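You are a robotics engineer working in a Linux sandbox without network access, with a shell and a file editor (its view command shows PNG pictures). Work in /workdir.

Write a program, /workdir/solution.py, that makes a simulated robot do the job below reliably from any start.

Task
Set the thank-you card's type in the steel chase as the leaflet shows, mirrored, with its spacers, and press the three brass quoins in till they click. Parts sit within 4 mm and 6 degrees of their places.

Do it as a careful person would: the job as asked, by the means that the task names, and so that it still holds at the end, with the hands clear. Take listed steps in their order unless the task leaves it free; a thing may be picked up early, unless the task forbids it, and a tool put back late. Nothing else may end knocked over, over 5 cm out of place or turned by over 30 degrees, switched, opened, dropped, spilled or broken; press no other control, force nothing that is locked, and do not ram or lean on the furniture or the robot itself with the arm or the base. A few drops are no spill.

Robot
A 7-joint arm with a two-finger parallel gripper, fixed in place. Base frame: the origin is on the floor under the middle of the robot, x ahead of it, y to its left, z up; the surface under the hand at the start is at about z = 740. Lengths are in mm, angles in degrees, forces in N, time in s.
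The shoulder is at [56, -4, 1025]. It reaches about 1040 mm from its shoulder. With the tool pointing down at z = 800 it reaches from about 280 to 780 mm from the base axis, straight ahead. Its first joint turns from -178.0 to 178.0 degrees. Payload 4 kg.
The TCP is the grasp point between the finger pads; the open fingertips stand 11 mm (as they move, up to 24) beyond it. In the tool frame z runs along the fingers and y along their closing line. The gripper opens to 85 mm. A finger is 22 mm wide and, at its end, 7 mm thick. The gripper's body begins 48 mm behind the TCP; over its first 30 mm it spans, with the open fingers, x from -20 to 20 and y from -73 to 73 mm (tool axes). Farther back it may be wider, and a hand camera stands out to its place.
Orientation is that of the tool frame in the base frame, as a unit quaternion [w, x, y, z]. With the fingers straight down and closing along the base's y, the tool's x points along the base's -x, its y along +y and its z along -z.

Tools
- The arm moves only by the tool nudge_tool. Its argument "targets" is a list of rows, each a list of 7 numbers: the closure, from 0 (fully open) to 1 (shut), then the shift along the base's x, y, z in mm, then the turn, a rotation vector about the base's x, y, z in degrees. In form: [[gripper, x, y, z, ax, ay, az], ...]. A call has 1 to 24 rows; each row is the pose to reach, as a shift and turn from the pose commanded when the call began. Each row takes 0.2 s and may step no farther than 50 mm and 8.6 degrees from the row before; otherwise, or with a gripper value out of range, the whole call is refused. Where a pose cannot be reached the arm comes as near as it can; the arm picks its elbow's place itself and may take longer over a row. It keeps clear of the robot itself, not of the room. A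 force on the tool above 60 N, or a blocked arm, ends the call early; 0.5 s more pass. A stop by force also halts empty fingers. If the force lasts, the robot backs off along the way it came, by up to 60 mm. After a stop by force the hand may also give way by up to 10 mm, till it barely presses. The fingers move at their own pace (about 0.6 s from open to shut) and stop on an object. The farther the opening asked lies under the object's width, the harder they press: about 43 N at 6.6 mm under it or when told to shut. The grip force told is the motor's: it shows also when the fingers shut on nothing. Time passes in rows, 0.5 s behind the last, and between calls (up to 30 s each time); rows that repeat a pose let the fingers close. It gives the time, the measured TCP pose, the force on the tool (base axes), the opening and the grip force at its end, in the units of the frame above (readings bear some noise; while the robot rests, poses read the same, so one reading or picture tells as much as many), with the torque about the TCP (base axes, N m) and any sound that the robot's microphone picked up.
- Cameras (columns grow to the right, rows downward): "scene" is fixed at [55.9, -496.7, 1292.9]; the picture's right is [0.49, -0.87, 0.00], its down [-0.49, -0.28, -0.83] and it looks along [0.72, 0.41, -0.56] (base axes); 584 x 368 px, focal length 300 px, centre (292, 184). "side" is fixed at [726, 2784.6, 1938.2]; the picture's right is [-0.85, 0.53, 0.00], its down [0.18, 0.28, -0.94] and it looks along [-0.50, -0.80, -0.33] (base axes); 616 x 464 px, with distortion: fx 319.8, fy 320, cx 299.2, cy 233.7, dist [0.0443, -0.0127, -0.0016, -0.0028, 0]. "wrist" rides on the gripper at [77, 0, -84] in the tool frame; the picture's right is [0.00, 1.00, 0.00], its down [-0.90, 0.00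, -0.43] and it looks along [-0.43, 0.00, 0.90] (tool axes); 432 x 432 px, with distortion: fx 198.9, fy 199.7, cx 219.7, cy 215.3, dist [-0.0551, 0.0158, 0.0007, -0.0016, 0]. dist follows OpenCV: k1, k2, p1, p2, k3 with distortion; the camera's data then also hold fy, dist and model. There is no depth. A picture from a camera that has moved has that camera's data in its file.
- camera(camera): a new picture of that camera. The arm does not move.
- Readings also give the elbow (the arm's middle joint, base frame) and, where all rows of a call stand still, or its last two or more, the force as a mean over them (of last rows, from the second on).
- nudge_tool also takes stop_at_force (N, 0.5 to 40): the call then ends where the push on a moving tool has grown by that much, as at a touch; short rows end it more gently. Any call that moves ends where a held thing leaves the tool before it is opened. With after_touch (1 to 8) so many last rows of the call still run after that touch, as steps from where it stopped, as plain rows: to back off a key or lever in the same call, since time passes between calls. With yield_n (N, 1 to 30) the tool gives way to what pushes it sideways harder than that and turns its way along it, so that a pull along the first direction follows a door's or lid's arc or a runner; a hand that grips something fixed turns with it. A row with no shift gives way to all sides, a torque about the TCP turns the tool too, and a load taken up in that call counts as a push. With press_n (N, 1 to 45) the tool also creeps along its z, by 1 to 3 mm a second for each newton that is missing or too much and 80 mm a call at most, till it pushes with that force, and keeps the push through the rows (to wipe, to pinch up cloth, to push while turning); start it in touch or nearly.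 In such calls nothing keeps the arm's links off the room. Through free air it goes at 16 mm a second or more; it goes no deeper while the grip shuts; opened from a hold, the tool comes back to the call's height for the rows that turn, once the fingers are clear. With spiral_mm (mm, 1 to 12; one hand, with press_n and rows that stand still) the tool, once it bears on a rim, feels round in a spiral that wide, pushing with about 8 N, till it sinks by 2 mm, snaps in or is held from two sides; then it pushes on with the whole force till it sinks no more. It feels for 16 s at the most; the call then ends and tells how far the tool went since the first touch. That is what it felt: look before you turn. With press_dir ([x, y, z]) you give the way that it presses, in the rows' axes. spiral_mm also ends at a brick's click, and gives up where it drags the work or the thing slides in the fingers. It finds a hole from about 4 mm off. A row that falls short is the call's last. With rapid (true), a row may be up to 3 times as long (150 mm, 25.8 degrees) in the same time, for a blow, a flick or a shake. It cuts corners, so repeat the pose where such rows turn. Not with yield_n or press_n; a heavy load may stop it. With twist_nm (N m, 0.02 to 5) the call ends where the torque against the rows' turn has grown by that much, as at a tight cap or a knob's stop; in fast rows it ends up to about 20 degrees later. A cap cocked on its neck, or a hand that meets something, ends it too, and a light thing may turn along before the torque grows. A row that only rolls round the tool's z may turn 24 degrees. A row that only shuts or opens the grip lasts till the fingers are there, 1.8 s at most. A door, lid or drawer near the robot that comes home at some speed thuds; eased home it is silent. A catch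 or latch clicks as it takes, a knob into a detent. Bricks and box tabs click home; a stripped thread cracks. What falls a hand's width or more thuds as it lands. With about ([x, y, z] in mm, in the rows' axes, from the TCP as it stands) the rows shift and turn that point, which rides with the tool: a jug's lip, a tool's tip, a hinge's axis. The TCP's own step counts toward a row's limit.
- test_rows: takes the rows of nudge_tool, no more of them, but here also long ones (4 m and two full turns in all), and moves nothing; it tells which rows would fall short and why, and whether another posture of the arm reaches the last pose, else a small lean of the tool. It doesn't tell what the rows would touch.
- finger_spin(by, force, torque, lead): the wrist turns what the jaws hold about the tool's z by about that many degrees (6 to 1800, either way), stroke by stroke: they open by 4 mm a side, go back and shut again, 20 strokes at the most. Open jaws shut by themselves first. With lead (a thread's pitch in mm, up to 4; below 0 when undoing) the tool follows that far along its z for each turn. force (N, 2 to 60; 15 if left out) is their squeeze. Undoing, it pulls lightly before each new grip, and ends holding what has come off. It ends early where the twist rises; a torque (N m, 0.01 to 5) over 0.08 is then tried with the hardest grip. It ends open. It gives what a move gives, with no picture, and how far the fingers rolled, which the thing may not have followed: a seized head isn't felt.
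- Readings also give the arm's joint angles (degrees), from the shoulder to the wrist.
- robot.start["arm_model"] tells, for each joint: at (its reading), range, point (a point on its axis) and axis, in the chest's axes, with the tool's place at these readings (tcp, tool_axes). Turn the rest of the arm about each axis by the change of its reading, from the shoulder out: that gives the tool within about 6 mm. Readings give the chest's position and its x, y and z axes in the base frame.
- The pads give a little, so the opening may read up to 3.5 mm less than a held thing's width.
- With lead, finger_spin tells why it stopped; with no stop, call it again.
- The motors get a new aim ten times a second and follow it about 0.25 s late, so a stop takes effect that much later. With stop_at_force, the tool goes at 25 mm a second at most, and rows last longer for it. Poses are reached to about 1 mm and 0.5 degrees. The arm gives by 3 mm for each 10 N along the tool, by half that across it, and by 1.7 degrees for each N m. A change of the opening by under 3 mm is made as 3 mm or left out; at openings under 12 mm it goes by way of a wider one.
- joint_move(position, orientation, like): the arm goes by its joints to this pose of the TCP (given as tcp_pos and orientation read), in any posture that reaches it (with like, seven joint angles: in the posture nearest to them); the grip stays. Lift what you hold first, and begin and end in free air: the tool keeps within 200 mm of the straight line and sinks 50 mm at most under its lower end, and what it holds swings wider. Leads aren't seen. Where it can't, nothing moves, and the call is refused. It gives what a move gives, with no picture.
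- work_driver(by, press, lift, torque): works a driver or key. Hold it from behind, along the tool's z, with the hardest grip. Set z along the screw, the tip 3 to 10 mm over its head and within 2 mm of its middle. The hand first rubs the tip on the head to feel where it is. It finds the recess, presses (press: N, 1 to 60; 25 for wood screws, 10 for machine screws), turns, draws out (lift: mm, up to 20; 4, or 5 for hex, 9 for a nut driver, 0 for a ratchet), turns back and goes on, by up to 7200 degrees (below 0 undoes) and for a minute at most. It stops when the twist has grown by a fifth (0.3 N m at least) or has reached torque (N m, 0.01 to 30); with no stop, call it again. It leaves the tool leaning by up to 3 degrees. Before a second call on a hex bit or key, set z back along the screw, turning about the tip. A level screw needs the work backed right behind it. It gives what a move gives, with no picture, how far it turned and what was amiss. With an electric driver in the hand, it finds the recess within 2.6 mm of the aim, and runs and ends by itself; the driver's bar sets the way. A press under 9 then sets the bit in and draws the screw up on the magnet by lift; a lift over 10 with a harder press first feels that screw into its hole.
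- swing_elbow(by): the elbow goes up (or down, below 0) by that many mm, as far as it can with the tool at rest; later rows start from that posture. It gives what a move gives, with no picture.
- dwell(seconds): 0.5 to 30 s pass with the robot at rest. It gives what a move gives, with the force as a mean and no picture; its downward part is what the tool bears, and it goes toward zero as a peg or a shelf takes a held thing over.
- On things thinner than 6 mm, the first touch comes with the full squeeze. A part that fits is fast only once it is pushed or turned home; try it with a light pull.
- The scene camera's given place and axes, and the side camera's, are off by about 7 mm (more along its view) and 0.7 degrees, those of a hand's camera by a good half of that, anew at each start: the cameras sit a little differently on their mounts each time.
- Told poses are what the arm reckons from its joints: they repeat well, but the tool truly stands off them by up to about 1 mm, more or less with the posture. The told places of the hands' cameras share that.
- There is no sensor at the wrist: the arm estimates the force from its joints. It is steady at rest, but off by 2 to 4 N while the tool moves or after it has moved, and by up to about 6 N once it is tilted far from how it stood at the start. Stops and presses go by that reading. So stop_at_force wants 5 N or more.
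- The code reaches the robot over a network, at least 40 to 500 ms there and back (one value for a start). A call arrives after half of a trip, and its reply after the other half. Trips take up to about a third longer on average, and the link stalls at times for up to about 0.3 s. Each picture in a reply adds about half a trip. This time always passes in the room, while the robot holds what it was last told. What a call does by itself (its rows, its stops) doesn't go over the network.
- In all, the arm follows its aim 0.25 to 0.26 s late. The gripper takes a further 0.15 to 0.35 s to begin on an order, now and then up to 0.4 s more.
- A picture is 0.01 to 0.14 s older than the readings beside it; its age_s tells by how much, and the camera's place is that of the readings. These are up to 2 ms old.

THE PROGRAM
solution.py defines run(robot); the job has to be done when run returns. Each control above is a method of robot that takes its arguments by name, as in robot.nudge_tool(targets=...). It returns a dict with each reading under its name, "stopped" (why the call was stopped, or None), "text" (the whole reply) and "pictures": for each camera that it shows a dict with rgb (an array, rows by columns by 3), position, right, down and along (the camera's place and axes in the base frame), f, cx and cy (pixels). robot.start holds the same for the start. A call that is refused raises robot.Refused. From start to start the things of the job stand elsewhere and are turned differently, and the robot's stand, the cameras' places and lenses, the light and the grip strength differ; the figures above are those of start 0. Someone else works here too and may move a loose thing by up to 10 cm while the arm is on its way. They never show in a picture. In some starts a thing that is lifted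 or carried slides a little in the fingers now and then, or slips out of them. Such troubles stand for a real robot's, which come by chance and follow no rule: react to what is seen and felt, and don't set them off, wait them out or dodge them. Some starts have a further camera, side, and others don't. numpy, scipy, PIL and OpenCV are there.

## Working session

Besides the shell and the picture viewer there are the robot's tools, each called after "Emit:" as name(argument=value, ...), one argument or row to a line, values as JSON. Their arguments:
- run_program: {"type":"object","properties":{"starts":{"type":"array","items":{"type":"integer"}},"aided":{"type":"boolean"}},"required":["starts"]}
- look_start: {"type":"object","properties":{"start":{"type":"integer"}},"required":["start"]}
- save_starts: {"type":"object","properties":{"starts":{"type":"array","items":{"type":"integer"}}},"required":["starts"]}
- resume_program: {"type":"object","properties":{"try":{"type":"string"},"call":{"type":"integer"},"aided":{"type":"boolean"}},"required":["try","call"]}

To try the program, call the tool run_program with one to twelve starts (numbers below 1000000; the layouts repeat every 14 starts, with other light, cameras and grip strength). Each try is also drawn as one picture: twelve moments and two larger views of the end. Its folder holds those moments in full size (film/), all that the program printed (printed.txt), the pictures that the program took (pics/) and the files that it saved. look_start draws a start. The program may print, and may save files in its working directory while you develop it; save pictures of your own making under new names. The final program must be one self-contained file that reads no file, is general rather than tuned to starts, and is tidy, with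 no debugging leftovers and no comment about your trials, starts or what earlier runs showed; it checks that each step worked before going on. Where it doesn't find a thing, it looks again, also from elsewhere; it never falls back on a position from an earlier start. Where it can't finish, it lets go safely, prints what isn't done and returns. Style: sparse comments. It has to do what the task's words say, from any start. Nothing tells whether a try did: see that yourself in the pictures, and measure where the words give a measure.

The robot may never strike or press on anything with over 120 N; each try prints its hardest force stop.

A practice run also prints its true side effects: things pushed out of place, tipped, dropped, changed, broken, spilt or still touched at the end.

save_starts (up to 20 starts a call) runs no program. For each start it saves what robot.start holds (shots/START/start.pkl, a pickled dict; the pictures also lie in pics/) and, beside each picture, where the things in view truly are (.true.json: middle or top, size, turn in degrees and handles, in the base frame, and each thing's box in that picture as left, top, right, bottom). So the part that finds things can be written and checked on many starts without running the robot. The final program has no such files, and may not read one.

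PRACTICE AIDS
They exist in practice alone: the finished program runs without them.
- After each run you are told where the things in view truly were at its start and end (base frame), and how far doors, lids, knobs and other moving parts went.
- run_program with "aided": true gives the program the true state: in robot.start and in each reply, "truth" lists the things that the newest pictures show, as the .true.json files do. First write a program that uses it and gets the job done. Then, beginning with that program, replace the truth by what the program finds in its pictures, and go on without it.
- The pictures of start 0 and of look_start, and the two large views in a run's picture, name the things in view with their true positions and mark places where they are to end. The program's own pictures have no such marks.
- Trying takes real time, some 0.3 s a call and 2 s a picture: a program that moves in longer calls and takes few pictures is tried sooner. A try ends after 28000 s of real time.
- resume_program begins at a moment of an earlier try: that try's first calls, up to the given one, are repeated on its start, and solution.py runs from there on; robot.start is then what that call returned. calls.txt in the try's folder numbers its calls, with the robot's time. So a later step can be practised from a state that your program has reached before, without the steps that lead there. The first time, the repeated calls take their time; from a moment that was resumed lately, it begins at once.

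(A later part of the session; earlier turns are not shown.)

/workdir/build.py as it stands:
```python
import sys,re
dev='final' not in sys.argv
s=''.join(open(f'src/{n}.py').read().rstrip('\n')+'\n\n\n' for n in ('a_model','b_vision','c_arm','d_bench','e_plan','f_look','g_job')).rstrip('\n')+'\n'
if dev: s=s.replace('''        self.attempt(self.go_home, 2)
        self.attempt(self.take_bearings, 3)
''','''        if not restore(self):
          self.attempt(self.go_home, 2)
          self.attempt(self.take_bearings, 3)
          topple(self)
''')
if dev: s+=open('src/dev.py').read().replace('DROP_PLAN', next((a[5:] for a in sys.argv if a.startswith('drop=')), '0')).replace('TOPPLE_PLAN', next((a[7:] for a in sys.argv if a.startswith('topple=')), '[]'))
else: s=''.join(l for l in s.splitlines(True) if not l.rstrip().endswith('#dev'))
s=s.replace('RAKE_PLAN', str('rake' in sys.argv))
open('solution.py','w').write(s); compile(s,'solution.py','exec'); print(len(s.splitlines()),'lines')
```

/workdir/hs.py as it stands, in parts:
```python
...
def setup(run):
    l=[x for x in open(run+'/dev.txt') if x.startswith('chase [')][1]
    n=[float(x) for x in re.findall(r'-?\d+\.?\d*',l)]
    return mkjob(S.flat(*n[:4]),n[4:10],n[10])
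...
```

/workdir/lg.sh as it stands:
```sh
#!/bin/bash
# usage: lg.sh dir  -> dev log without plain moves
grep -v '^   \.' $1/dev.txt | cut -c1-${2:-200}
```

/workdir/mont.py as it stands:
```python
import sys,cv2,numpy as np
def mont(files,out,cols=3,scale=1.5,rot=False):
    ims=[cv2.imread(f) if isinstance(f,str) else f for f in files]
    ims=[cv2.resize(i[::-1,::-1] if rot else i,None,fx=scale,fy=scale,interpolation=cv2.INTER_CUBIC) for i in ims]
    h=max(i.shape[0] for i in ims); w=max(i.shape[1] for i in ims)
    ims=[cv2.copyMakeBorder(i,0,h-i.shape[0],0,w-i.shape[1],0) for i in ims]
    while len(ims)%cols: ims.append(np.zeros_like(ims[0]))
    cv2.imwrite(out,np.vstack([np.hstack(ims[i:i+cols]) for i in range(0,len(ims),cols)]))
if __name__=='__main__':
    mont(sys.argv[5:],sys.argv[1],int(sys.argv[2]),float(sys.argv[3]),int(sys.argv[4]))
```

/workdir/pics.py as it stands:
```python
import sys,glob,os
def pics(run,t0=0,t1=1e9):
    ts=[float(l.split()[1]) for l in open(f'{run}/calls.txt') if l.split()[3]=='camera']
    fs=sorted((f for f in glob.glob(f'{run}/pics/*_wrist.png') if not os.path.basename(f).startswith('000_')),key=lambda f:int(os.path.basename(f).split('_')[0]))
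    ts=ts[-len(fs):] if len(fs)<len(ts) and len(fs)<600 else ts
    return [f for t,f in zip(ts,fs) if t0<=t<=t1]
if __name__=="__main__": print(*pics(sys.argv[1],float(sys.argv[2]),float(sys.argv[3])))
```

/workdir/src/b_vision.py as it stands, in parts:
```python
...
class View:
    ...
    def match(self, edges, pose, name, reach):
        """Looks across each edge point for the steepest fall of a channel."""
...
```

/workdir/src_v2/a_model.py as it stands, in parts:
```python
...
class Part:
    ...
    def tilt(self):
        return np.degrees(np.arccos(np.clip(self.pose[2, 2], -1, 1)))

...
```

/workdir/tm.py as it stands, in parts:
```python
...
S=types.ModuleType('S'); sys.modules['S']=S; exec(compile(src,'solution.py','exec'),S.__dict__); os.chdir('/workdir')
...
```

Emit:
run_program(
  starts=[27,17,29,30,31,32,33,34],
)

```text
start 27: the program ran to its end; ended at 1928 s after 976 calls; force stops 0; side effects: none; picture: runs/024_start27/film.png
truly, at the start (base frame, mm): steel chase middle [482.0, -56.0, 749.0], turned -177.0 degrees; wide dark spacer middle [838.0, -442.0, 747.0], turned 112.0 degrees; narrow dark spacer middle [574.0, -245.0, 747.0], turned 5.0 degrees; wide pale spacer middle [663.0, -449.0, 747.0], turned 61.0 degrees; letter t type middle [712.0, 227.0, 752.0], turned -87.0 degrees; letter h type middle [571.0, 314.0, 752.0], turned -61.0 degrees; letter a type middle [730.0, 339.0, 752.0], turned 163.0 degrees; letter n type middle [540.0, 452.0, 752.0], turned -108.0 degrees; letter k type middle [780.0, 94.0, 752.0], turned 150.0 degrees; narrow pale spacer middle [381.0, -232.0, 747.0], turned 10.0 degrees; heart ornament middle [577.0, 382.0, 752.0], turned 163.0 degrees; letter y type middle [691.0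, 164.0, 752.0], turned -29.0 degrees; letter o type middle [532.0, 106.0, 752.0], turned 2.0 degrees; letter u type middle [620.0, 236.0, 752.0], turned 84.0 degrees; heart ornament middle [791.0, 275.0, 752.0], turned 162.0 degrees; narrow pale spacer middle [503.0, -446.0, 747.0], turned -109.0 degrees
truly, at the end (base frame, mm): steel chase middle [482.0, -56.0, 749.0], turned -177.0 degrees; wide dark spacer middle [574.0, -51.0, 751.0], turned 93.0 degrees; narrow dark spacer middle [463.0, -100.0, 775.0], turned -67.0 degrees; wide pale spacer middle [490.0, -123.0, 751.0], turned -177.0 degrees; letter t type middle [426.0, -89.0, 756.0], turned -176.0 degrees; letter h type middle [456.0, -87.0, 756.0], turned 3.0 degrees; letter a type middle [488.0, -85.0, 756.0], turned -177.0 degrees; letter n type middle [520.0, -83.0, 756.0], turned -176.0 degrees; letter k type middle [549.0, -82.0, 756.0], turned -177.0 degrees; narrow pale spacer middle [486.0, -56.0, 751.0], turned 3.0 degrees; heart ornament middle [545.0, -23.0, 756.0], turned -176.0 degrees; letter y type middle [455.0, -28.0, 756.0], turned -176.0 degrees; letter o type middle [486.0, -26.0, 756.0], turned 4.0 degrees; letter u type middle [516.0, -25.0, 756.0], turned -176.0 degrees; heart ornament middle [424.0, -30.0, 756.0], turned -176.0 degrees; narrow pale spacer middle [482.0, 3.0, 751.0], turned 4.0 degrees
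setback 280.0 the wide dark spacer slipped out
setback 367.9 the wide dark spacer slipped out
setback 546.5 the K slipped out
setback 638.0 the N slipped out
setback 702.7 the A slipped out
setback 1147.0 the heart slipped out
setback 1200.5 the heart slipped out
setback 1259.1 the heart slipped out
setback 1280.7 the heart slipped out
setback 1377.7 the narrow dark spacer slipped out
Stopped: the narrow dark spacer cannot be found within reach.
Not set: narrow dark spacer, quoin, quoin, quoin.

start 17: the program ran to its end; ended at 1172 s after 655 calls; force stops 0; side effects: none; picture: runs/024_start17/film.png
truly, at the start (base frame, mm): steel chase middle [452.0, -22.0, 749.0], turned -178.0 degrees; wide dark spacer middle [579.0, -302.0, 747.0], turned -11.0 degrees; narrow dark spacer middle [712.0, -150.0, 747.0], turned 3.0 degrees; wide pale spacer middle [771.0, -400.0, 747.0], turned 33.0 degrees; letter t type middle [754.0, 112.0, 752.0], turned 108.0 degrees; letter h type middle [599.0, 272.0, 752.0], turned -109.0 degrees; letter a type middle [801.0, -3.0, 752.0], turned 140.0 degrees; letter n type middle [788.0, 180.0, 752.0], turned -151.0 degrees; letter k type middle [510.0, 161.0, 752.0], turned -83.0 degrees; narrow pale spacer middle [607.0, -216.0, 747.0], turned 9.0 degrees; heart ornament middle [582.0, 156.0, 752.0], turned -58.0 degrees; letter y type middle [585.0, 437.0, 752.0], turned 122.0 degrees; letter o type middle [443.0, 374.0, 752.0], turned 93.0 degrees; letter u type middle [440.0, 472.0, 752.0], turned 68.0 degrees; heart ornament middle [414.0, 273.0, 752.0], turned -152.0 degrees; narrow pale spacer middle [590.0, -400.0, 747.0], turned 8.0 degrees
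truly, at the end (base frame, mm): steel chase middle [452.0, -22.0, 749.0], turned -178.0 degrees; wide dark spacer middle [544.0, -20.0, 751.0], turned -88.0 degrees; narrow dark spacer middle [372.0, -25.0, 751.0], turned -88.0 degrees; wide pale spacer middle [458.0, -89.0, 751.0], turned 2.0 degrees; letter t type middle [396.0, -54.0, 756.0], turned -178.0 degrees; letter h type middle [425.0, -52.0, 756.0], turned -178.0 degrees; letter a type middle [457.0, -51.0, 756.0], turned -178.0 degrees; letter n type middle [489.0, -50.0, 756.0], turned -178.0 degrees; letter k type middle [518.0, -49.0, 756.0], turned -178.0 degrees; narrow pale spacer middle [456.0, -22.0, 751.0], turned 2.0 degrees; heart ornament middle [395.0, 6.0, 756.0], turned -178.0 degrees; letter y type middle [425.0, 7.0, 756.0], turned -178.0 degrees; letter o type middle [457.0, 8.0, 756.0], turned 2.0 degrees; letter u type middle [487.0, 9.0, 756.0], turned -178.0 degrees; heart ornament middle [516.0, 10.0, 756.0], turned -178.0 degrees; narrow pale spacer middle [454.0, 37.0, 751.0], turned 2.0 degrees
setback 221.7 the wide pale spacer slipped out
setback 681.1 the heart slipped out
setback 705.0 the heart slipped out
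setback 824.4 the narrow dark spacer slipped out
setback 938.8 the quoin slipped out
The form is set and its three quoins have clicked.

start 29: the program ran to its end; ended at 1102 s after 615 calls; force stops 0; side effects: none; picture: runs/024_start29/film.png
truly, at the start (base frame, mm): steel chase middle [624.0, -101.0, 749.0], turned -90.0 degrees; wide dark spacer middle [582.0, -426.0, 747.0], turned -180.0 degrees; narrow dark spacer middle [580.0, -281.0, 747.0], turned -175.0 degrees; wide pale spacer middle [937.0, -336.0, 747.0], turned -175.0 degrees; letter t type middle [579.0, 225.0, 752.0], turned -48.0 degrees; letter h type middle [467.0, 203.0, 752.0], turned -81.0 degrees; letter a type middle [432.0, 74.0, 752.0], turned -20.0 degrees; letter n type middle [469.0, -83.0, 752.0], turned 165.0 degrees; letter k type middle [643.0, 92.0, 752.0], turned 131.0 degrees; narrow pale spacer middle [504.0, -348.0, 747.0], turned 12.0 degrees; heart ornament middle [560.0, 115.0, 752.0], turned -46.0 degrees; letter y type middle [779.0, 80.0, 752.0], turned 154.0 degrees; letter o type middle [786.0, -35.0, 752.0], turned -127.0 degrees; letter u type middle [644.0, 311.0, 752.0], turned -89.0 degrees; heart ornament middle [448.0, -15.0, 752.0], turned -172.0 degrees; narrow pale spacer middle [687.0, -555.0, 747.0], turned 166.0 degrees
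truly, at the end (base frame, mm): steel chase middle [624.0, -101.0, 749.0], turned -90.0 degrees; wide dark spacer middle [625.0, -9.0, 751.0], turned 180.0 degrees; narrow dark spacer middle [625.0, -181.0, 751.0], turned 180.0 degrees; wide pale spacer middle [692.0, -97.0, 751.0], turned 90.0 degrees; letter t type middle [654.0, -159.0, 756.0], turned -90.0 degrees; letter h type middle [654.0, -129.0, 756.0], turned -90.0 degrees; letter a type middle [654.0, -96.0, 756.0], turned -90.0 degrees; letter n type middle [654.0, -65.0, 756.0], turned 90.0 degrees; letter k type middle [654.0, -36.0, 756.0], turned -90.0 degrees; narrow pale spacer middle [624.0, -97.0, 751.0], turned -90.0 degrees; heart ornament middle [595.0, -36.0, 756.0], turned -90.0 degrees; letter y type middle [595.0, -126.0, 756.0], turned -90.0 degrees; letter o type middle [595.0, -95.0, 756.0], turned -90.0 degrees; letter u type middle [595.0, -65.0, 756.0], turned -90.0 degrees; heart ornament middle [595.0, -157.0, 756.0], turned -90.0 degrees; narrow pale spacer middle [565.0, -97.0, 751.0], turned 90.0 degrees
setback 466.8 the narrow pale spacer slipped out
setback 588.2 the O slipped out
setback 630.5 the O slipped out
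setback 773.0 the narrow pale spacer slipped out
The form is set and its three quoins have clicked.

start 30: the program ran to its end; ended at 1655 s after 832 calls; force stops 0; side effects: none; picture: runs/024_start30/film.png
truly, at the start (base frame, mm): steel chase middle [473.0, -94.0, 749.0], turned -5.0 degrees; wide dark spacer middle [868.0, -348.0, 747.0], turned -94.0 degrees; narrow dark spacer middle [719.0, -168.0, 747.0], turned 22.0 degrees; wide pale spacer middle [450.0, -371.0, 747.0], turned -172.0 degrees; letter t type middle [678.0, 115.0, 752.0], turned 89.0 degrees; letter h type middle [484.0, 381.0, 752.0], turned -137.0 degrees; letter a type middle [776.0, -6.0, 752.0], turned -173.0 degrees; letter n type middle [797.0, 362.0, 752.0], turned 178.0 degrees; letter k type middle [651.0, 348.0, 752.0], turned 105.0 degrees; narrow pale spacer middle [514.0, -267.0, 747.0], turned 15.0 degrees; heart ornament middle [634.0, 468.0, 752.0], turned 144.0 degrees; letter y type middle [552.0, 321.0, 752.0], turned -170.0 degrees; letter o type middle [608.0, 236.0, 752.0], turned -170.0 degrees; letter u type middle [482.0, 237.0, 752.0], turned 23.0 degrees; heart ornament middle [655.0, -68.0, 752.0], turned -130.0 degrees; narrow pale spacer middle [561.0, -473.0, 747.0], turned -18.0 degrees
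truly, at the end (base frame, mm): steel chase middle [473.0, -94.0, 749.0], turned -5.0 degrees; wide dark spacer middle [381.0, -84.0, 751.0], turned -95.0 degrees; narrow dark spacer middle [552.0, -100.0, 751.0], turned -95.0 degrees; wide pale spacer middle [474.0, -26.0, 751.0], turned 175.0 degrees; letter t type middle [533.0, -70.0, 756.0], turned -5.0 degrees; letter h type middle [504.0, -67.0, 756.0], turned 175.0 degrees; letter a type middle [471.0, -64.0, 756.0], turned -5.0 degrees; letter n type middle [440.0, -61.0, 756.0], turned 175.0 degrees; letter k type middle [410.0, -59.0, 756.0], turned -5.0 degrees; narrow pale spacer middle [468.0, -93.0, 751.0], turned -5.0 degrees; heart ornament middle [527.0, -128.0, 756.0], turned -5.0 degrees; letter y type middle [496.0, -126.0, 756.0], turned -5.0 degrees; letter o type middle [464.0, -123.0, 756.0], turned 175.0 degrees; letter u type middle [435.0, -120.0, 756.0], turned -5.0 degrees; heart ornament middle [406.0, -117.0, 756.0], turned -5.0 degrees; narrow pale spacer middle [463.0, -152.0, 751.0], turned -5.0 degrees
setback 235.0 the wide dark spacer came down on something
setback 262.5 the wide dark spacer slipped out
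setback 331.1 the wide dark spacer came down on something
setback 365.9 the wide dark spacer came down on something
setback 392.6 the wide dark spacer slipped out
setback 481.1 the wide dark spacer did not go in
setback 632.4 the N slipped out
setback 953.2 the O slipped out
setback 1031.7 the Y slipped out
setback 1192.8 the narrow dark spacer lies on its side
setback 1279.1 the narrow dark spacer slipped out
setback 1433.3 the narrow dark spacer slipped out
The form is set and its three quoins have clicked.

start 31: the program ran to its end; ended at 805 s after 385 calls; force stops 0; side effects: none; picture: runs/024_start31/film.png
truly, at the start (base frame, mm): steel chase middle [452.0, -22.0, 749.0], turned -178.0 degrees; wide dark spacer middle [579.0, -302.0, 747.0], turned -11.0 degrees; narrow dark spacer middle [712.0, -150.0, 747.0], turned 3.0 degrees; wide pale spacer middle [771.0, -400.0, 747.0], turned 33.0 degrees; letter t type middle [754.0, 112.0, 752.0], turned 108.0 degrees; letter h type middle [599.0, 272.0, 752.0], turned -109.0 degrees; letter a type middle [801.0, -3.0, 752.0], turned 140.0 degrees; letter n type middle [788.0, 180.0, 752.0], turned -151.0 degrees; letter k type middle [510.0, 161.0, 752.0], turned -83.0 degrees; narrow pale spacer middle [607.0, -216.0, 747.0], turned 9.0 degrees; heart ornament middle [582.0, 156.0, 752.0], turned -58.0 degrees; letter y type middle [585.0, 437.0, 752.0], turned 122.0 degrees; letter o type middle [443.0, 374.0, 752.0], turned 93.0 degrees; letter u type middle [440.0, 472.0, 752.0], turned 68.0 degrees; heart ornament middle [414.0, 273.0, 752.0], turned -152.0 degrees; narrow pale spacer middle [590.0, -400.0, 747.0], turned 8.0 degrees
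truly, at the end (base frame, mm): steel chase middle [452.0, -22.0, 749.0], turned -178.0 degrees; wide dark spacer middle [543.0, -20.0, 751.0], turned -88.0 degrees; narrow dark spacer middle [712.0, -150.0, 747.0], turned 3.0 degrees; wide pale spacer middle [436.0, -91.0, 759.0], turned 2.0 degrees; letter t type middle [754.0, 112.0, 752.0], turned 108.0 degrees; letter h type middle [582.0, 254.0, 752.0], turned 101.0 degrees; letter a type middle [801.0, -3.0, 752.0], turned 140.0 degrees; letter n type middle [788.0, 180.0, 752.0], turned -151.0 degrees; letter k type middle [510.0, 161.0, 752.0], turned -83.0 degrees; narrow pale spacer middle [607.0, -216.0, 747.0], turned 9.0 degrees; heart ornament middle [582.0, 156.0, 752.0], turned -58.0 degrees; letter y type middle [585.0, 437.0, 752.0], turned 122.0 degrees; letter o type middle [443.0, 374.0, 752.0], turned 93.0 degrees; letter u type middle [440.0, 472.0, 752.0], turned 68.0 degrees; heart ornament middle [414.0, 273.0, 752.0], turned -152.0 degrees; narrow pale spacer middle [590.0, -400.0, 747.0], turned 8.0 degrees
setback 245.0 the wide dark spacer slipped out
setback 331.2 the wide pale spacer slipped out
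setback 358.2 the wide pale spacer slipped out
setback 374.6 the wide pale spacer is out of reach
setback 431.1 the wide pale spacer is out of reach
setback 466.0 the arm stopped: stopped in row 6: the force on the tool changed by as much as was asked; 
setback 492.9 the wide pale spacer is out of reach
setback 516.8 the wide pale spacer is out of reach
setback 542.0 the wide pale spacer is out of reach
setback 568.4 the wide pale spacer is out of reach
setback 594.6 the wide pale spacer is out of reach
setback 620.7 the wide pale spacer is out of reach
setback 644.6 the wide pale spacer is out of reach
setback 668.5 the wide pale spacer is out of reach
setback 692.2 the wide pale spacer is out of reach
setback 718.1 the wide pale spacer is out of reach
setback 744.0 the wide pale spacer is out of reach
setback 771.0 the wide pale spacer is out of reach
setback 798.0 the wide pale spacer is out of reach
Stopped: the wide pale spacer is out of reach.
Not set: wide pale spacer, K, N, A, H, T, narrow pale spacer, heart, U, O, Y, heart, narrow pale spacer, narrow dark spacer, quoin, quoin, quoin.

start 32: the program ran to its end; ended at 1718 s after 807 calls; force stops 0; side effects: none; picture: runs/024_start32/film.png
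truly, at the start (base frame, mm): steel chase middle [624.0, -151.0, 749.0], turned -90.0 degrees; wide dark spacer middle [598.0, -441.0, 747.0], turned 3.0 degrees; narrow dark spacer middle [647.0, -308.0, 747.0], turned 3.0 degrees; wide pale spacer middle [519.0, -682.0, 747.0], turned 29.0 degrees; letter t type middle [634.0, 210.0, 752.0], turned 178.0 degrees; letter h type middle [373.0, 109.0, 752.0], turned 40.0 degrees; letter a type middle [654.0, 304.0, 752.0], turned 90.0 degrees; letter n type middle [780.0, 101.0, 752.0], turned 27.0 degrees; letter k type middle [593.0, 92.0, 752.0], turned -1.0 degrees; narrow pale spacer middle [598.0, -374.0, 747.0], turned -10.0 degrees; heart ornament middle [443.0, 39.0, 752.0], turned 18.0 degrees; letter y type middle [444.0, -71.0, 752.0], turned 171.0 degrees; letter o type middle [694.0, 88.0, 752.0], turned 84.0 degrees; letter u type middle [474.0, 122.0, 752.0], turned -83.0 degrees; heart ornament middle [573.0, 210.0, 752.0], turned 149.0 degrees; narrow pale spacer middle [395.0, -314.0, 747.0], turned -114.0 degrees
truly, at the end (base frame, mm): steel chase middle [624.0, -151.0, 749.0], turned -90.0 degrees; wide dark spacer middle [625.0, -59.0, 751.0], turned 0.0 degrees; narrow dark spacer middle [566.0, -308.0, 747.0], turned 3.0 degrees; wide pale spacer middle [692.0, -147.0, 751.0], turned -90.0 degrees; letter t type middle [654.0, -209.0, 756.0], turned -90.0 degrees; letter h type middle [654.0, -179.0, 756.0], turned -90.0 degrees; letter a type middle [654.0, -146.0, 756.0], turned -90.0 degrees; letter n type middle [654.0, -115.0, 756.0], turned -90.0 degrees; letter k type middle [654.0, -86.0, 756.0], turned -90.0 degrees; narrow pale spacer middle [624.0, -147.0, 751.0], turned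 -90.0 degrees; heart ornament middle [594.0, -86.0, 756.0], turned -90.0 degrees; letter y type middle [443.0, -71.0, 752.0], turned 170.0 degrees; letter o type middle [328.0, -15.0, 755.0], turned -153.0 degrees; letter u type middle [594.0, -116.0, 756.0], turned -92.0 degrees; heart ornament middle [573.0, 210.0, 752.0], turned 149.0 degrees; narrow pale spacer middle [395.0, -314.0, 747.0], turned -114.0 degrees
setback 256.1 the wide pale spacer slipped out
setback 364.4 the K slipped out
setback 583.0 the T slipped out
setback 678.7 the narrow pale spacer slipped out
setback 708.6 the narrow pale spacer lies on its side
setback 808.6 the heart slipped out
setback 956.1 the U slipped out
setback 1015.9 the O slipped out
setback 1053.3 the O slipped out
setback 1339.6 the O is out of reach
Stopped: the O cannot be found within reach.
Not set: O, Y, heart, narrow pale spacer, narrow dark spacer, quoin, quoin, quoin.

start 33: the program ran to its end; ended at 1401 s after 817 calls; force stops 0; side effects: none; picture: runs/024_start33/film.png
truly, at the start (base frame, mm): steel chase middle [636.0, 14.0, 749.0], turned -84.0 degrees; wide dark spacer middle [618.0, -292.0, 747.0], turned 1.0 degrees; narrow dark spacer middle [695.0, -237.0, 747.0], turned -171.0 degrees; wide pale spacer middle [570.0, -485.0, 747.0], turned -165.0 degrees; letter t type middle [721.0, 204.0, 752.0], turned 44.0 degrees; letter h type middle [621.0, 419.0, 752.0], turned 137.0 degrees; letter a type middle [582.0, 303.0, 752.0], turned 23.0 degrees; letter n type middle [448.0, 28.0, 752.0], turned -33.0 degrees; letter k type middle [725.0, 270.0, 752.0], turned -142.0 degrees; narrow pale spacer middle [385.0, -28.0, 747.0], turned -82.0 degrees; heart ornament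 middle [372.0, 205.0, 752.0], turned 13.0 degrees; letter y type middle [684.0, 349.0, 752.0], turned -8.0 degrees; letter o type middle [627.0, 208.0, 752.0], turned -176.0 degrees; letter u type middle [440.0, 93.0, 752.0], turned 87.0 degrees; heart ornament middle [357.0, 369.0, 752.0], turned -101.0 degrees; narrow pale spacer middle [493.0, -362.0, 747.0], turned -24.0 degrees
truly, at the end (base frame, mm): steel chase middle [636.0, 14.0, 749.0], turned -84.0 degrees; wide dark spacer middle [628.0, 106.0, 751.0], turned 6.0 degrees; narrow dark spacer middle [644.0, -65.0, 751.0], turned -174.0 degrees; wide pale spacer middle [703.0, 25.0, 751.0], turned 96.0 degrees; letter t type middle [671.0, -40.0, 756.0], turned -84.0 degrees; letter h type middle [668.0, -11.0, 756.0], turned 96.0 degrees; letter a type middle [665.0, 21.0, 756.0], turned -84.0 degrees; letter n type middle [662.0, 53.0, 756.0], turned -84.0 degrees; letter k type middle [659.0, 82.0, 756.0], turned -84.0 degrees; narrow pale spacer middle [636.0, 18.0, 751.0], turned -84.0 degrees; heart ornament middle [612.0, -45.0, 756.0], turned -84.0 degrees; letter y type middle [609.0, -14.0, 756.0], turned -85.0 degrees; letter o type middle [606.0, 17.0, 756.0], turned 95.0 degrees; letter u type middle [603.0, 47.0, 756.0], turned -84.0 degrees; heart ornament middle [600.0, 76.0, 756.0], turned -84.0 degrees; narrow pale spacer middle [577.0, 13.0, 751.0], turned -85.0 degrees
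setback 318.7 the A slipped out
setback 564.9 the heart slipped out
setback 649.2 the heart slipped out
setback 750.5 the Y slipped out
setback 767.6 the Y slipped out
setback 914.0 the heart slipped out
setback 1008.6 the narrow pale spacer slipped out
setback 1180.4 the quoin slipped out
setback 1206.5 the quoin slipped out
setback 1316.1 the quoin slipped out
setback 1338.4 the quoin slipped out
The form is set and its three quoins have clicked.

start 34: the program ran to its end; ended at 1110 s after 597 calls; force stops 0; side effects: none; picture: runs/024_start34/film.png
truly, at the start (base frame, mm): steel chase middle [627.0, -146.0, 749.0], turned -90.0 degrees; wide dark spacer middle [790.0, -485.0, 747.0], turned -175.0 degrees; narrow dark spacer middle [413.0, -326.0, 747.0], turned -20.0 degrees; wide pale spacer middle [757.0, -606.0, 747.0], turned -11.0 degrees; letter t type middle [709.0, 266.0, 752.0], turned -29.0 degrees; letter h type middle [526.0, 155.0, 752.0], turned -147.0 degrees; letter a type middle [665.0, 141.0, 752.0], turned -172.0 degrees; letter n type middle [525.0, 228.0, 752.0], turned -16.0 degrees; letter k type middle [522.0, 63.0, 752.0], turned 10.0 degrees; narrow pale spacer middle [640.0, -349.0, 747.0], turned -164.0 degrees; heart ornament middle [374.0, -61.0, 752.0], turned -61.0 degrees; letter y type middle [678.0, 53.0, 752.0], turned -114.0 degrees; letter o type middle [602.0, 196.0, 752.0], turned -19.0 degrees; letter u type middle [610.0, 352.0, 752.0], turned -172.0 degrees; heart ornament middle [766.0, 19.0, 752.0], turned 171.0 degrees; narrow pale spacer middle [551.0, -543.0, 747.0], turned 5.0 degrees
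truly, at the end (base frame, mm): steel chase middle [627.0, -146.0, 749.0], turned -90.0 degrees; wide dark spacer middle [628.0, -54.0, 751.0], turned 0.0 degrees; narrow dark spacer middle [413.0, -326.0, 747.0], turned -20.0 degrees; wide pale spacer middle [694.0, -142.0, 751.0], turned -90.0 degrees; letter t type middle [656.0, -204.0, 756.0], turned -90.0 degrees; letter h type middle [656.0, -174.0, 756.0], turned 90.0 degrees; letter a type middle [656.0, -141.0, 756.0], turned -90.0 degrees; letter n type middle [656.0, -110.0, 756.0], turned -90.0 degrees; letter k type middle [656.0, -80.0, 756.0], turned -90.0 degrees; narrow pale spacer middle [627.0, -142.0, 751.0], turned 90.0 degrees; heart ornament middle [454.0, -70.0, 752.0], turned -45.0 degrees; letter y type middle [678.0, 53.0, 752.0], turned -114.0 degrees; letter o type middle [602.0, 196.0, 752.0], turned -19.0 degrees; letter u type middle [610.0, 352.0, 752.0], turned -172.0 degrees; heart ornament middle [766.0, 19.0, 752.0], turned 171.0 degrees; narrow pale spacer middle [551.0, -543.0, 747.0], turned 5.0 degrees
setback 248.3 the wide dark spacer slipped out
setback 328.7 the wide dark spacer slipped out
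setback 386.4 the wide dark spacer slipped out
Stopped: it would not come right.
Not set: heart, U, O, Y, heart, narrow pale spacer, narrow dark spacer, quoin, quoin, quoin.
```

```bash
cd /workdir && ./lg.sh runs/024_start34 170 | grep -n "RAKE\|TOPPLE\|rake" ; ./lg.sh runs/024_start34 170 | grep -A45 "===== heart"
```

```text
6:##### RAKE wide pale spacer [757.9 -604.96 747.94]
7:rake wide pale spacer [757.9 -604.96 747.94]
9:##### TOPPLE K [-1 0 0]
25:##### TOPPLE K [0 0 -1]
===== heart 720.5
grasp heart [374.06 -60.82] -60.95 tilt 0 score 0.98 exact True cost 4.57 tilt 0 roll -50 skew 0 w 42 open 56 room 100
   refit heart [0.1 0.05] -0.08 1 1 0.83
grasp heart [374.16 -60.88] -61.01 tilt 0 score 0.83 exact True cost 4.08 tilt 0 roll -50.04 skew 0 w 42 open 56 room 100
closed 42 42
gripped [-0.19 0.8] -2.07 0.36
laid [453.39 -68.93 751.19] 0.13
grasp heart [453.39 -68.93] -45.21 tilt 0 score 0.8 exact True cost 4.08 tilt 0 roll -35.28 skew 0 w 42 open 56 room 30.27
   refit heart [-0.18 0.48] -0.03 1 1 0.84
grasp heart [453.6 -68.45] -45.3 tilt 0 score 0.84 exact True cost 4.08 tilt 0 roll -35.43 skew 0 w 42 open 56 room 30.03
closed 42 42
gripped [-0.73 0.2] -1.18 0.42
laid [454.13 -69.52 751.24] 0.13
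grasp heart [454.13 -69.52] -44.8 tilt 0 score 0.8 exact True cost 4.08 tilt 0 roll -34.79 skew 0 w 42 open 56 room 29.68
   refit heart [-0.51 0.28] -0.11 1 1 0.84
grasp heart [453.96 -68.97] -44.85 tilt 0 score 0.84 exact True cost 4.08 tilt 0 roll -34.92 skew 0 w 42 open 56 room 29.83
closed 42 42
gripped [-0.37 0.65] -0.98 0.42
laid [453.93 -69.83 751.61] 0.06
grasp heart [453.93 -69.83] -45.39 tilt 0 score 0.8 exact True cost 4.08 tilt 0 roll -35.33 skew 0 w 42 open 56 room 29.67
   refit heart [-0.67 0.71] 0.09 1 1 0.84
grasp heart [453.97 -68.85] -45.35 tilt 0 score 0.84 exact True cost 4.08 tilt 0 roll -35.44 skew 0 w 42 open 56 room 29.64
closed 42 42
gripped [-0.33 0.51] -0.85 0.4
laid [453.88 -69.8 751.06] 0.1
grasp heart [453.88 -69.8] -45.42 tilt 0 score 0.8 exact True cost 4.09 tilt 0 roll -35.37 skew 0 w 42 open 56 room 29.71
   refit heart [-0.32 0.51] 0.29 1 1 0.82
grasp heart [454.02 -69.21] -45.04 tilt 0 score 0.82 exact True cost 4.09 tilt 0 roll -35.07 skew 0 w 42 open 56 room 29.71
closed 42 42
gripped [-0.66 0.5] -1.08 0.44
laid [454.24 -69.32 751.38] 0.08
grasp heart [454.24 -69.32] -45.11 tilt 0 score 0.8 exact True cost 4.08 tilt 0 roll -35.14 skew 0 w 42 open 56 room 29.47
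   refit heart [-0.61 0.37] -0.13 1 1 0.85
grasp heart [454.07 -68.62] -45.3 tilt 0 score 0.85 exact True cost 4.09 tilt 0 roll -35.42 skew 0 w 42 open 56 room 29.56
closed 42 42
gripped [-0.47 0.05] -0.89 0.41
laid [453.9 -70.19 751.33] 0.13
grasp heart [453.9 -70.19] -45.06 tilt 0 score 0.8 exact True cost 4.08 tilt 0 roll -34.95 skew 0 w 42 open 56 room 29.82
   refit heart [-0.52 0.3] 0.2 1 1 0.81
grasp heart [453.75 -69.62] -44.77 tilt 0 score 0.81 exact True cost 4.08 tilt 0 roll -34.74 skew 0 w 42 open 56 room 30.08
closed 42 42.4
gripped [-0.07 0.56] -1.57 0.38
laid [455 -69.99 751.15] 0.12
grasp heart [455 -69.99] -44.88 tilt 0 score 0.8 exact True cost 4.08 tilt 0 roll -34.84 skew 0 w 42 open 56 room 28.78
   refit heart [-0.36 0.34] -1.07 1 1 0.82
grasp heart [454.98 -69.5] -46.02 tilt 0 score 0.82 exact True cost 4.1 tilt 0 roll -36.04 skew 0 w 42 open 56 room 28.39
```

```bash
cd /workdir && ./lg.sh runs/024_start31 170 | grep -A75 "SETBACK 331" | cut -c1-150
```

```text
SETBACK 331.2 the wide pale spacer slipped out 
examine [ 464. -189.] 16 ['narrow pale s(606,-215,9;1.00)'] spots [[509 -287]]
examine [ 509. -287.] 17 ['narrow pale s(589,-399,8;1.00)', 'wide pale spa(535,-291,4;1.00)', 'narrow pale s(606,-215,9;1.00)'] spots 
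grasp wide pale spacer [534.7 -290.67] 3.89 tilt 0 score 1 exact True cost 2.42 tilt 0 roll 35.36 skew 0 w 34 open 48 room 19.42
   refit wide pale spacer [-0.16 -0.37] -0.05 1 1 1
grasp wide pale spacer [534.58 -291.06] 3.84 tilt 0 score 1 exact True cost 1.77 tilt 0 roll 35.34 skew 0 w 34 open 48 room 19.74
closed 34 34.1
gripped [-0.07 -0.71] -0.58 1
DELIBERATE DROP wide pale spacer 9
SETBACK 358.2 the wide pale spacer slipped out 
examine [451. -85.] 16  spots [[438 -89]]
examine [438. -89.] 16  spots [[436 -90]]
examine [436. -90.] 17 ['wide pale spa(434,-89,2;0.78)'] spots 
   follow [0.08 -0.38] -0.1 0.84
form checked ['wide dark spacer']
   follow [-0.14 0.31] 0.07 0.77
form checked 
SETBACK 374.6 the wide pale spacer is out of reach 
examine [451. -22.] 16 ['K(509,161,-83;0.98)'] spots [[437 -89]]
examine [451. -22.] 16 ['K(509,161,-83;0.98)'] spots [[437 -93]]
examine [451. -22.] 16 ['K(509,161,-83;0.98)'] spots [[432 -90]]
examine [451. -22.] 16 ['K(509,161,-83;0.98)'] spots [[436 -88]]
examine [451. -22.] 16 ['K(509,161,-83;0.98)'] spots [[438 -88]]
examine [451. -22.] 17 ['K(509,161,-83;0.98)', 'wide pale spa(435,-90,2;0.80)'] spots 
grasp wide pale spacer [435.08 -89.55] 2.14 tilt 0 score 0.8 exact False cost 129.67 tilt 50 roll 46.66 skew 30 w 34 open 76.5 room -2.6
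   refit wide pale spacer [0.28 -0.5] -0.44 0.95 0.69 1
examine [438. -88.] 16  spots [[435 -88]]
unwind [469.4 -95.9 1000.8] [-5.5 10.9 9.7 104.1 -2.9 55 3.5] None
examine [435. -88.] 16  spots [[436 -90]]
examine [436. -90.] 17 ['wide pale spa(434,-89,2;0.78)'] spots 
SETBACK 431.1 the wide pale spacer is out of reach 
examine [451. -22.] 16 ['K(509,161,-83;0.98)'] spots [[436 -89]]
examine [451. -22.] 16 ['K(509,161,-83;0.98)'] spots [[437 -93]]
examine [451. -22.] 16 ['K(509,161,-83;0.98)'] spots [[433 -90]]
examine [451. -22.] 16 ['K(509,161,-83;0.98)'] spots [[436 -88]]
examine [451. -22.] 16 ['K(509,161,-83;0.98)'] spots [[438 -88]]
examine [451. -22.] 17 ['K(509,161,-83;0.98)', 'wide pale spa(435,-89,2;0.80)'] spots 
grasp wide pale spacer [434.98 -89.21] 2.12 tilt 0 score 0.8 exact False cost 134.37 tilt 50 roll 46.59 skew 30 w 34 open 76.5 room -2.94
   refit wide pale spacer [0.53 -0.89] -0.34 0.96 0.71 1
grasp wide pale spacer [435.54 -90.08] 1.77 tilt 0 score 1 exact False cost 119.95 tilt 50 roll 46.35 skew 30 w 34 open 76.5 room -1.97
SETBACK 466 the arm stopped: stopped in row 6: the force on the tool changed by as much as was asked; the commanded pose now lies on the row's line, a
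unwind [466.7 -106.4 1000.3] [-5.8 11.1 10.9 104 -2.9 55.1 2.9] None
examine [436. -90.] 16  spots [[434 -88]]
examine [434. -88.] 16  spots [[437 -90]]
examine [437. -90.] 16  spots [[433 -88]]
examine [433. -88.] 16  spots [[435 -88]]
examine [435. -88.] 17 ['wide pale spa(436,-90,2;0.87)'] spots 
SETBACK 492.9 the wide pale spacer is out of reach 
examine [451. -22.] 16 ['K(509,161,-83;0.98)'] spots [[436 -89]]
examine [451. -22.] 16 ['K(509,162,-83;0.98)'] spots [[437 -93]]
examine [451. -22.] 16 ['K(509,162,-83;0.98)'] spots [[432 -90]]
examine [451. -22.] 16 ['K(509,162,-83;0.98)'] spots [[437 -88]]
examine [451. -22.] 16 ['K(509,162,-83;0.98)'] spots [[438 -88]]
examine [451. -22.] 17 ['K(509,162,-83;0.98)', 'wide pale spa(435,-89,2;0.82)'] spots 
SETBACK 516.8 the wide pale spacer is out of reach 
examine [451. -22.] 16 ['K(509,162,-83;0.98)'] spots [[436 -89]]
examine [451. -22.] 16 ['K(509,162,-83;0.98)'] spots [[437 -93]]
examine [451. -22.] 16 ['K(509,162,-83;0.98)'] spots [[432 -90]]
examine [451. -22.] 16 ['K(509,162,-83;0.98)'] spots [[436 -88]]
examine [451. -22.] 16 ['K(509,162,-83;0.98)'] spots [[438 -88]]
examine [451. -22.] 17 ['K(509,162,-83;0.98)', 'wide pale spa(435,-89,2;0.80)'] spots 
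SETBACK 542 the wide pale spacer is out of reach 
examine [451. -22.] 16 ['K(509,162,-83;0.98)'] spots [[436 -89]]
examine [451. -22.] 16 ['K(509,162,-83;0.98)'] spots [[437 -92]]
examine [451. -22.] 16 ['K(509,162,-83;0.98)'] spots [[432 -90]]
examine [451. -22.] 16 ['K(509,162,-83;0.98)'] spots [[436 -88]]
examine [451. -22.] 16 ['K(509,162,-83;0.98)'] spots [[438 -88]]
examine [451. -22.] 17 ['K(509,162,-83;0.98)', 'wide pale spa(435,-89,2;0.82)'] spots 
SETBACK 568.4 the wide pale spacer is out of reach 
examine [451. -22.] 16 ['K(509,162,-83;0.98)'] spots [[437 -89]]
examine [451. -22.] 16 ['K(509,161,-83;0.98)'] spots [[437 -93]]
examine [451. -22.] 16 ['K(509,161,-83;0.98)'] spots [[432 -90]]
examine [451. -22.] 16 ['K(509,161,-83;0.98)'] spots [[436 -88]]
examine [451. -22.] 16 ['K(509,161,-83;0.98)'] spots [[438 -88]]
examine [451. -22.] 17 ['K(509,161,-83;0.98)', 'wide pale spa(435,-89,2;0.80)'] spots 
SETBACK 594.6 the wide pale spacer is out of reach 
```

```bash
cd /workdir && python3 mont.py /tmp/m.png 3 1.3 0 $(python3 pics.py runs/024_start34 721 755 | cut -d' ' -f1-6); cat hs.py; grep -h "^gripped" runs/02[0-4]*/dev.txt | awk '{print $NF}' | sort -n | awk '{a[NR]=$1} END{for(i=1;i<=60;i++) printf a[i]" "; print NR}'
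```

```text
from tm import *
import re, cv2, time
from pics import pics
def setup(run):
    l=[x for x in open(run+'/dev.txt') if x.startswith('chase [')][1]
    n=[float(x) for x in re.findall(r'-?\d+\.?\d*',l)]
    return mkjob(S.flat(*n[:4]),n[4:10],n[10])
def sweep(views,centre,half,zs,step=1.0,win=9):
    xs,ys=(np.arange(c-half,c+half,step) for c in centre[:2])
    greys=[cv2.GaussianBlur(np.log(v.picture['rgb'].astype(np.float32).sum(2)+30),(0,0),0.6) for v in views]
    vol=[]
    blur=lambda a: cv2.blur(a,(win,win))
    for z in zs:
        ims=[];ws=[]
        for v,g in zip(views,greys):
            px,seen=v.plan(xs,ys,z); px=px.astype(np.float32)
            im=cv2.remap(g,px[...,0],px[...,1],cv2.INTER_LINEAR); im=im-cv2.GaussianBlur(im,(0,0),3)
            ims.append(im/np.sqrt(blur(im*im)+1e-5)*seen); ws.append(seen*1.0)
        s=sum(ims); n=sum(ws)
        vol.append(blur((s*s-sum(i*i for i in ims))/np.maximum(n*(n-1),2)))
    vol=np.array(vol)
    return vol.argmax(0),vol.max(0),vol
if __name__=="__main__":
  out=[]
  for run,t0,t1,c in (('runs/022_start21',847,905,(540,-80)),('runs/022_start42',992,1017,(470,50)),('runs/022_start27',161,222,(542,-221))):
    j=setup(run); fs=pics(run,t0,t1); views=[S.View(geo.load(f),14,j.mount) for f in fs]
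    zs=j.bench.table+np.arange(0,64,1.0); t=time.time()
    k,q,_=sweep(views,c,130,zs); print(len(fs),time.time()-t)
    col=cv2.applyColorMap(np.uint8(k*4),cv2.COLORMAP_TURBO)*np.clip(q/0.5,0,1)[...,None]
    out.append(cv2.resize(np.uint8(col),None,fx=2,fy=2,interpolation=0))
  cv2.imwrite('/tmp/m.png',np.hstack(out))
0.02 0.36 0.37 0.38 0.38 0.39 0.4 0.4 0.41 0.41 0.41 0.41 0.41 0.41 0.41 0.41 0.42 0.42 0.42 0.42 0.43 0.43 0.43 0.43 0.44 0.44 0.44 0.44 0.46 0.47 0.47 0.48 0.49 0.5 0.51 0.51 0.52 0.53 0.53 0.53 0.54 0.54 0.54 0.54 0.55 0.55 0.56 0.57 0.57 0.58 0.58 0.58 0.59 0.59 0.6 0.6 0.6 0.61 0.61 0.62 770
```

View /tmp/m.png

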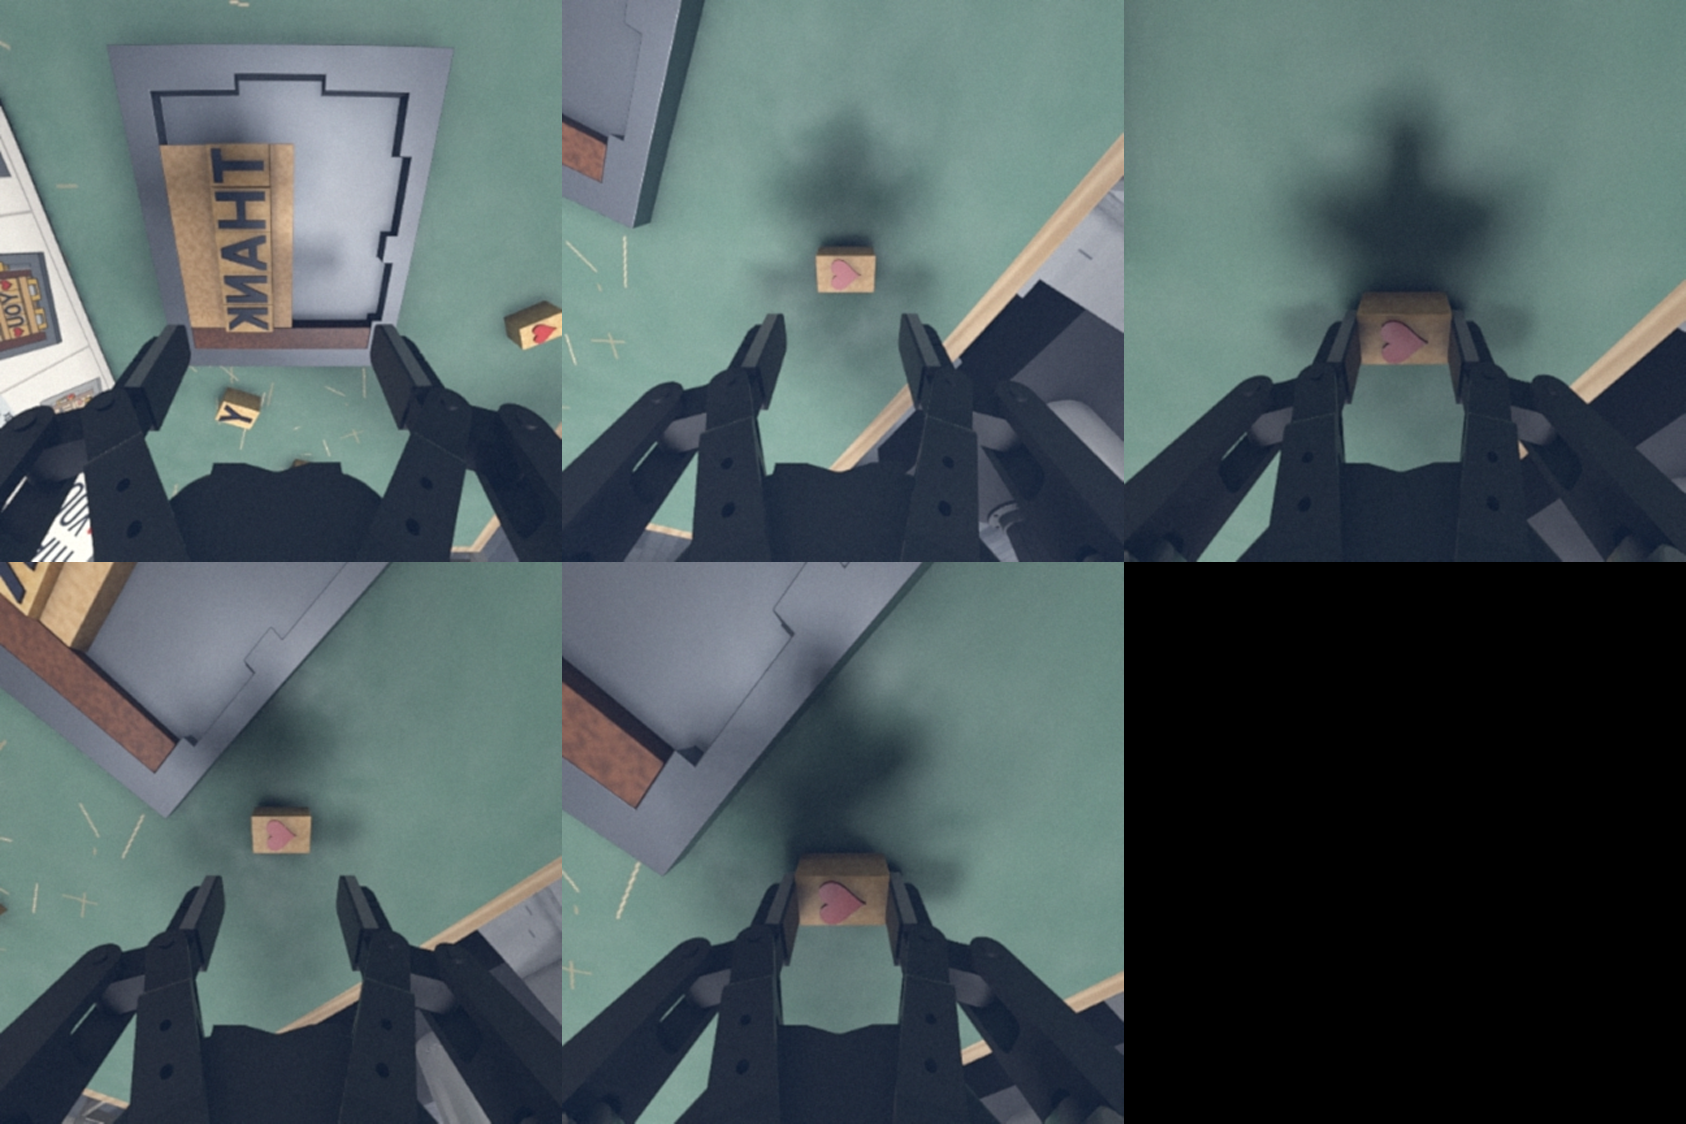

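```bash
cd /workdir && cat tm.py && cat > gs.py <<'EOF'
from hs import *
import glob, os, pickle
def collect(pattern):
    out=[]
    for run in sorted(glob.glob(pattern)):
        try: j=setup(run)
        except Exception: continue
        fs=sorted((f for f in glob.glob(f'{run}/pics/*_wrist.png') if not os.path.basename(f).startswith('000_')),key=lambda f:int(os.path.basename(f).split('_')[0]))
        n=0
        for l in open(run+'/dev.txt'):
            if l.startswith('   . pic'): n+=1
            elif l.startswith('grasp '):
                m=re.match(r'grasp (.*?) \[(\S+) (\S+)\] (\S+) tilt.* open (\S+)',l); g=(m[1],float(m[2]),float(m[3]),float(m[4]),float(m[5]))
            elif l.startswith('closed'): w=float(l.split()[2])
            elif l.startswith('   refit') and n<=len(fs): out.append(('refit',run,fs[n-1],g,g[4],j.mount,j.bench.table,float(l.split()[-1])))
            elif l.startswith('gripped') and n<=len(fs): out.append(('grip',run,fs[n-1],g,w,j.mount,j.bench.table,float(l.split()[-1])))
    return out
KIND={s.kind.name:s.kind for s in S.FORM}
if __name__=="__main__":
    d=collect('runs/02[0-4]_*'); pickle.dump(d,open('/tmp/gs.pkl','wb')); print(len(d))
    import collections
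    by=collections.defaultdict(list)
    for x in d: by[x[0],x[3][0]].append(x[-1])
    for k in sorted(by): print(k,len(by[k]),np.round(np.percentile(by[k],[0,2,10,50]),2))
EOF
python3 build.py >/dev/null; python3 gs.py
```

```text
import glob, sys, numpy as np, geo, types, os
os.makedirs('/tmp/t',exist_ok=True); src=open('solution.py').read(); os.chdir('/tmp/t')
S=types.ModuleType('S'); sys.modules['S']=S; exec(compile(src,'solution.py','exec'),S.__dict__); os.chdir('/workdir')
S.log=lambda *a: print(*map(S._f,a))
def mkjob(chase, mount, table):
    class R: start={"chest position":[0,0,1025],"orientation":[0,0,1,0],"tcp_pos":[450,0,1000],"width":14,"time":0,"joint angles":[0,20,0,90,0,70,0]}; Refused=ValueError
    j=S.Job(R); j.bench.chase=chase; j.mount=np.array(mount); j.bench.table=table; return j
if __name__=="__main__":
    j=mkjob(S.flat(445.92,35.05,740.44,-40.49),[2.73,4.05,-2.21,-0.13,-0.4,-0.54],740.44)
    fs=sorted(glob.glob('runs/016_start14/pics/*wrist.png'))+sorted(glob.glob('runs/018_start14/pics/*wrist.png'))
    k=0
    for f in fs:
        c=geo.load(f)
        if abs(c['position'][2]-950)<2.5 and abs(c['along'][2]+0.903)<0.01 and np.hypot(*(c['position'][:2]-[446,35]))<190:
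            slot=S.FORM[min(k,17)]; k+=1
            v=S.View(c,30,j.mount); print(f)
            j.measure(v,slot,S.Part(slot.kind,j.bench.chase@slot.pose))
    S.log=lambda *a: None
    for s in S.FORM: j.bench.placed[s]=S.Part(s.kind,j.bench.chase@s.pose)
    v=S.View(geo.load(fs[-1]),30,j.mount)
    print([(s.kind.name, j.sits(v,s)) for s in S.FORM])
1863
('grip', 'A') 43 [0.68 0.7  0.72 0.78]
('grip', 'H') 40 [0.66 0.68 0.72 0.83]
('grip', 'K') 46 [0.8  0.8  0.81 0.87]
('grip', 'N') 46 [0.6  0.64 0.7  0.8 ]
('grip', 'O') 38 [0.78 0.78 0.79 0.83]
('grip', 'T') 41 [0.63 0.65 0.68 0.9 ]
('grip', 'U') 40 [0.73 0.75 0.79 0.85]
('grip', 'Y') 36 [0.7  0.71 0.72 0.8 ]
('grip', 'heart') 108 [0.36 0.38 0.41 0.6 ]
('grip', 'narrow dark spacer') 36 [0.02 0.68 0.98 1.  ]
('grip', 'narrow pale spacer') 77 [0.72 0.83 1.   1.  ]
('grip', 'quoin') 111 [0.89 0.95 0.96 1.  ]
('grip', 'wide dark spacer') 58 [0.38 0.93 0.98 1.  ]
('grip', 'wide pale spacer') 50 [0.91 0.95 1.   1.  ]
('refit', 'A') 120 [0.11 0.23 0.24 0.61]
('refit', 'H') 48 [0.91 0.91 0.94 0.95]
('refit', 'K') 57 [0.91 0.91 0.94 0.97]
('refit', 'N') 56 [0.89 0.91 0.92 0.95]
('refit', 'O') 49 [0.89 0.89 0.92 0.95]
('refit', 'T') 41 [0.86 0.87 0.9  0.96]
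('refit', 'U') 50 [-0.12  0.9   0.93  0.96]
('refit', 'Y') 49 [0.92 0.92 0.95 0.96]
('refit', 'heart') 128 [0.66 0.81 0.83 0.9 ]
('refit', 'narrow dark spacer') 39 [1. 1. 1. 1.]
('refit', 'narrow pale spacer') 111 [1. 1. 1. 1.]
('refit', 'quoin') 175 [1. 1. 1. 1.]
('refit', 'wide dark spacer') 84 [1. 1. 1. 1.]
('refit', 'wide pale spacer') 86 [1. 1. 1. 1.]
```

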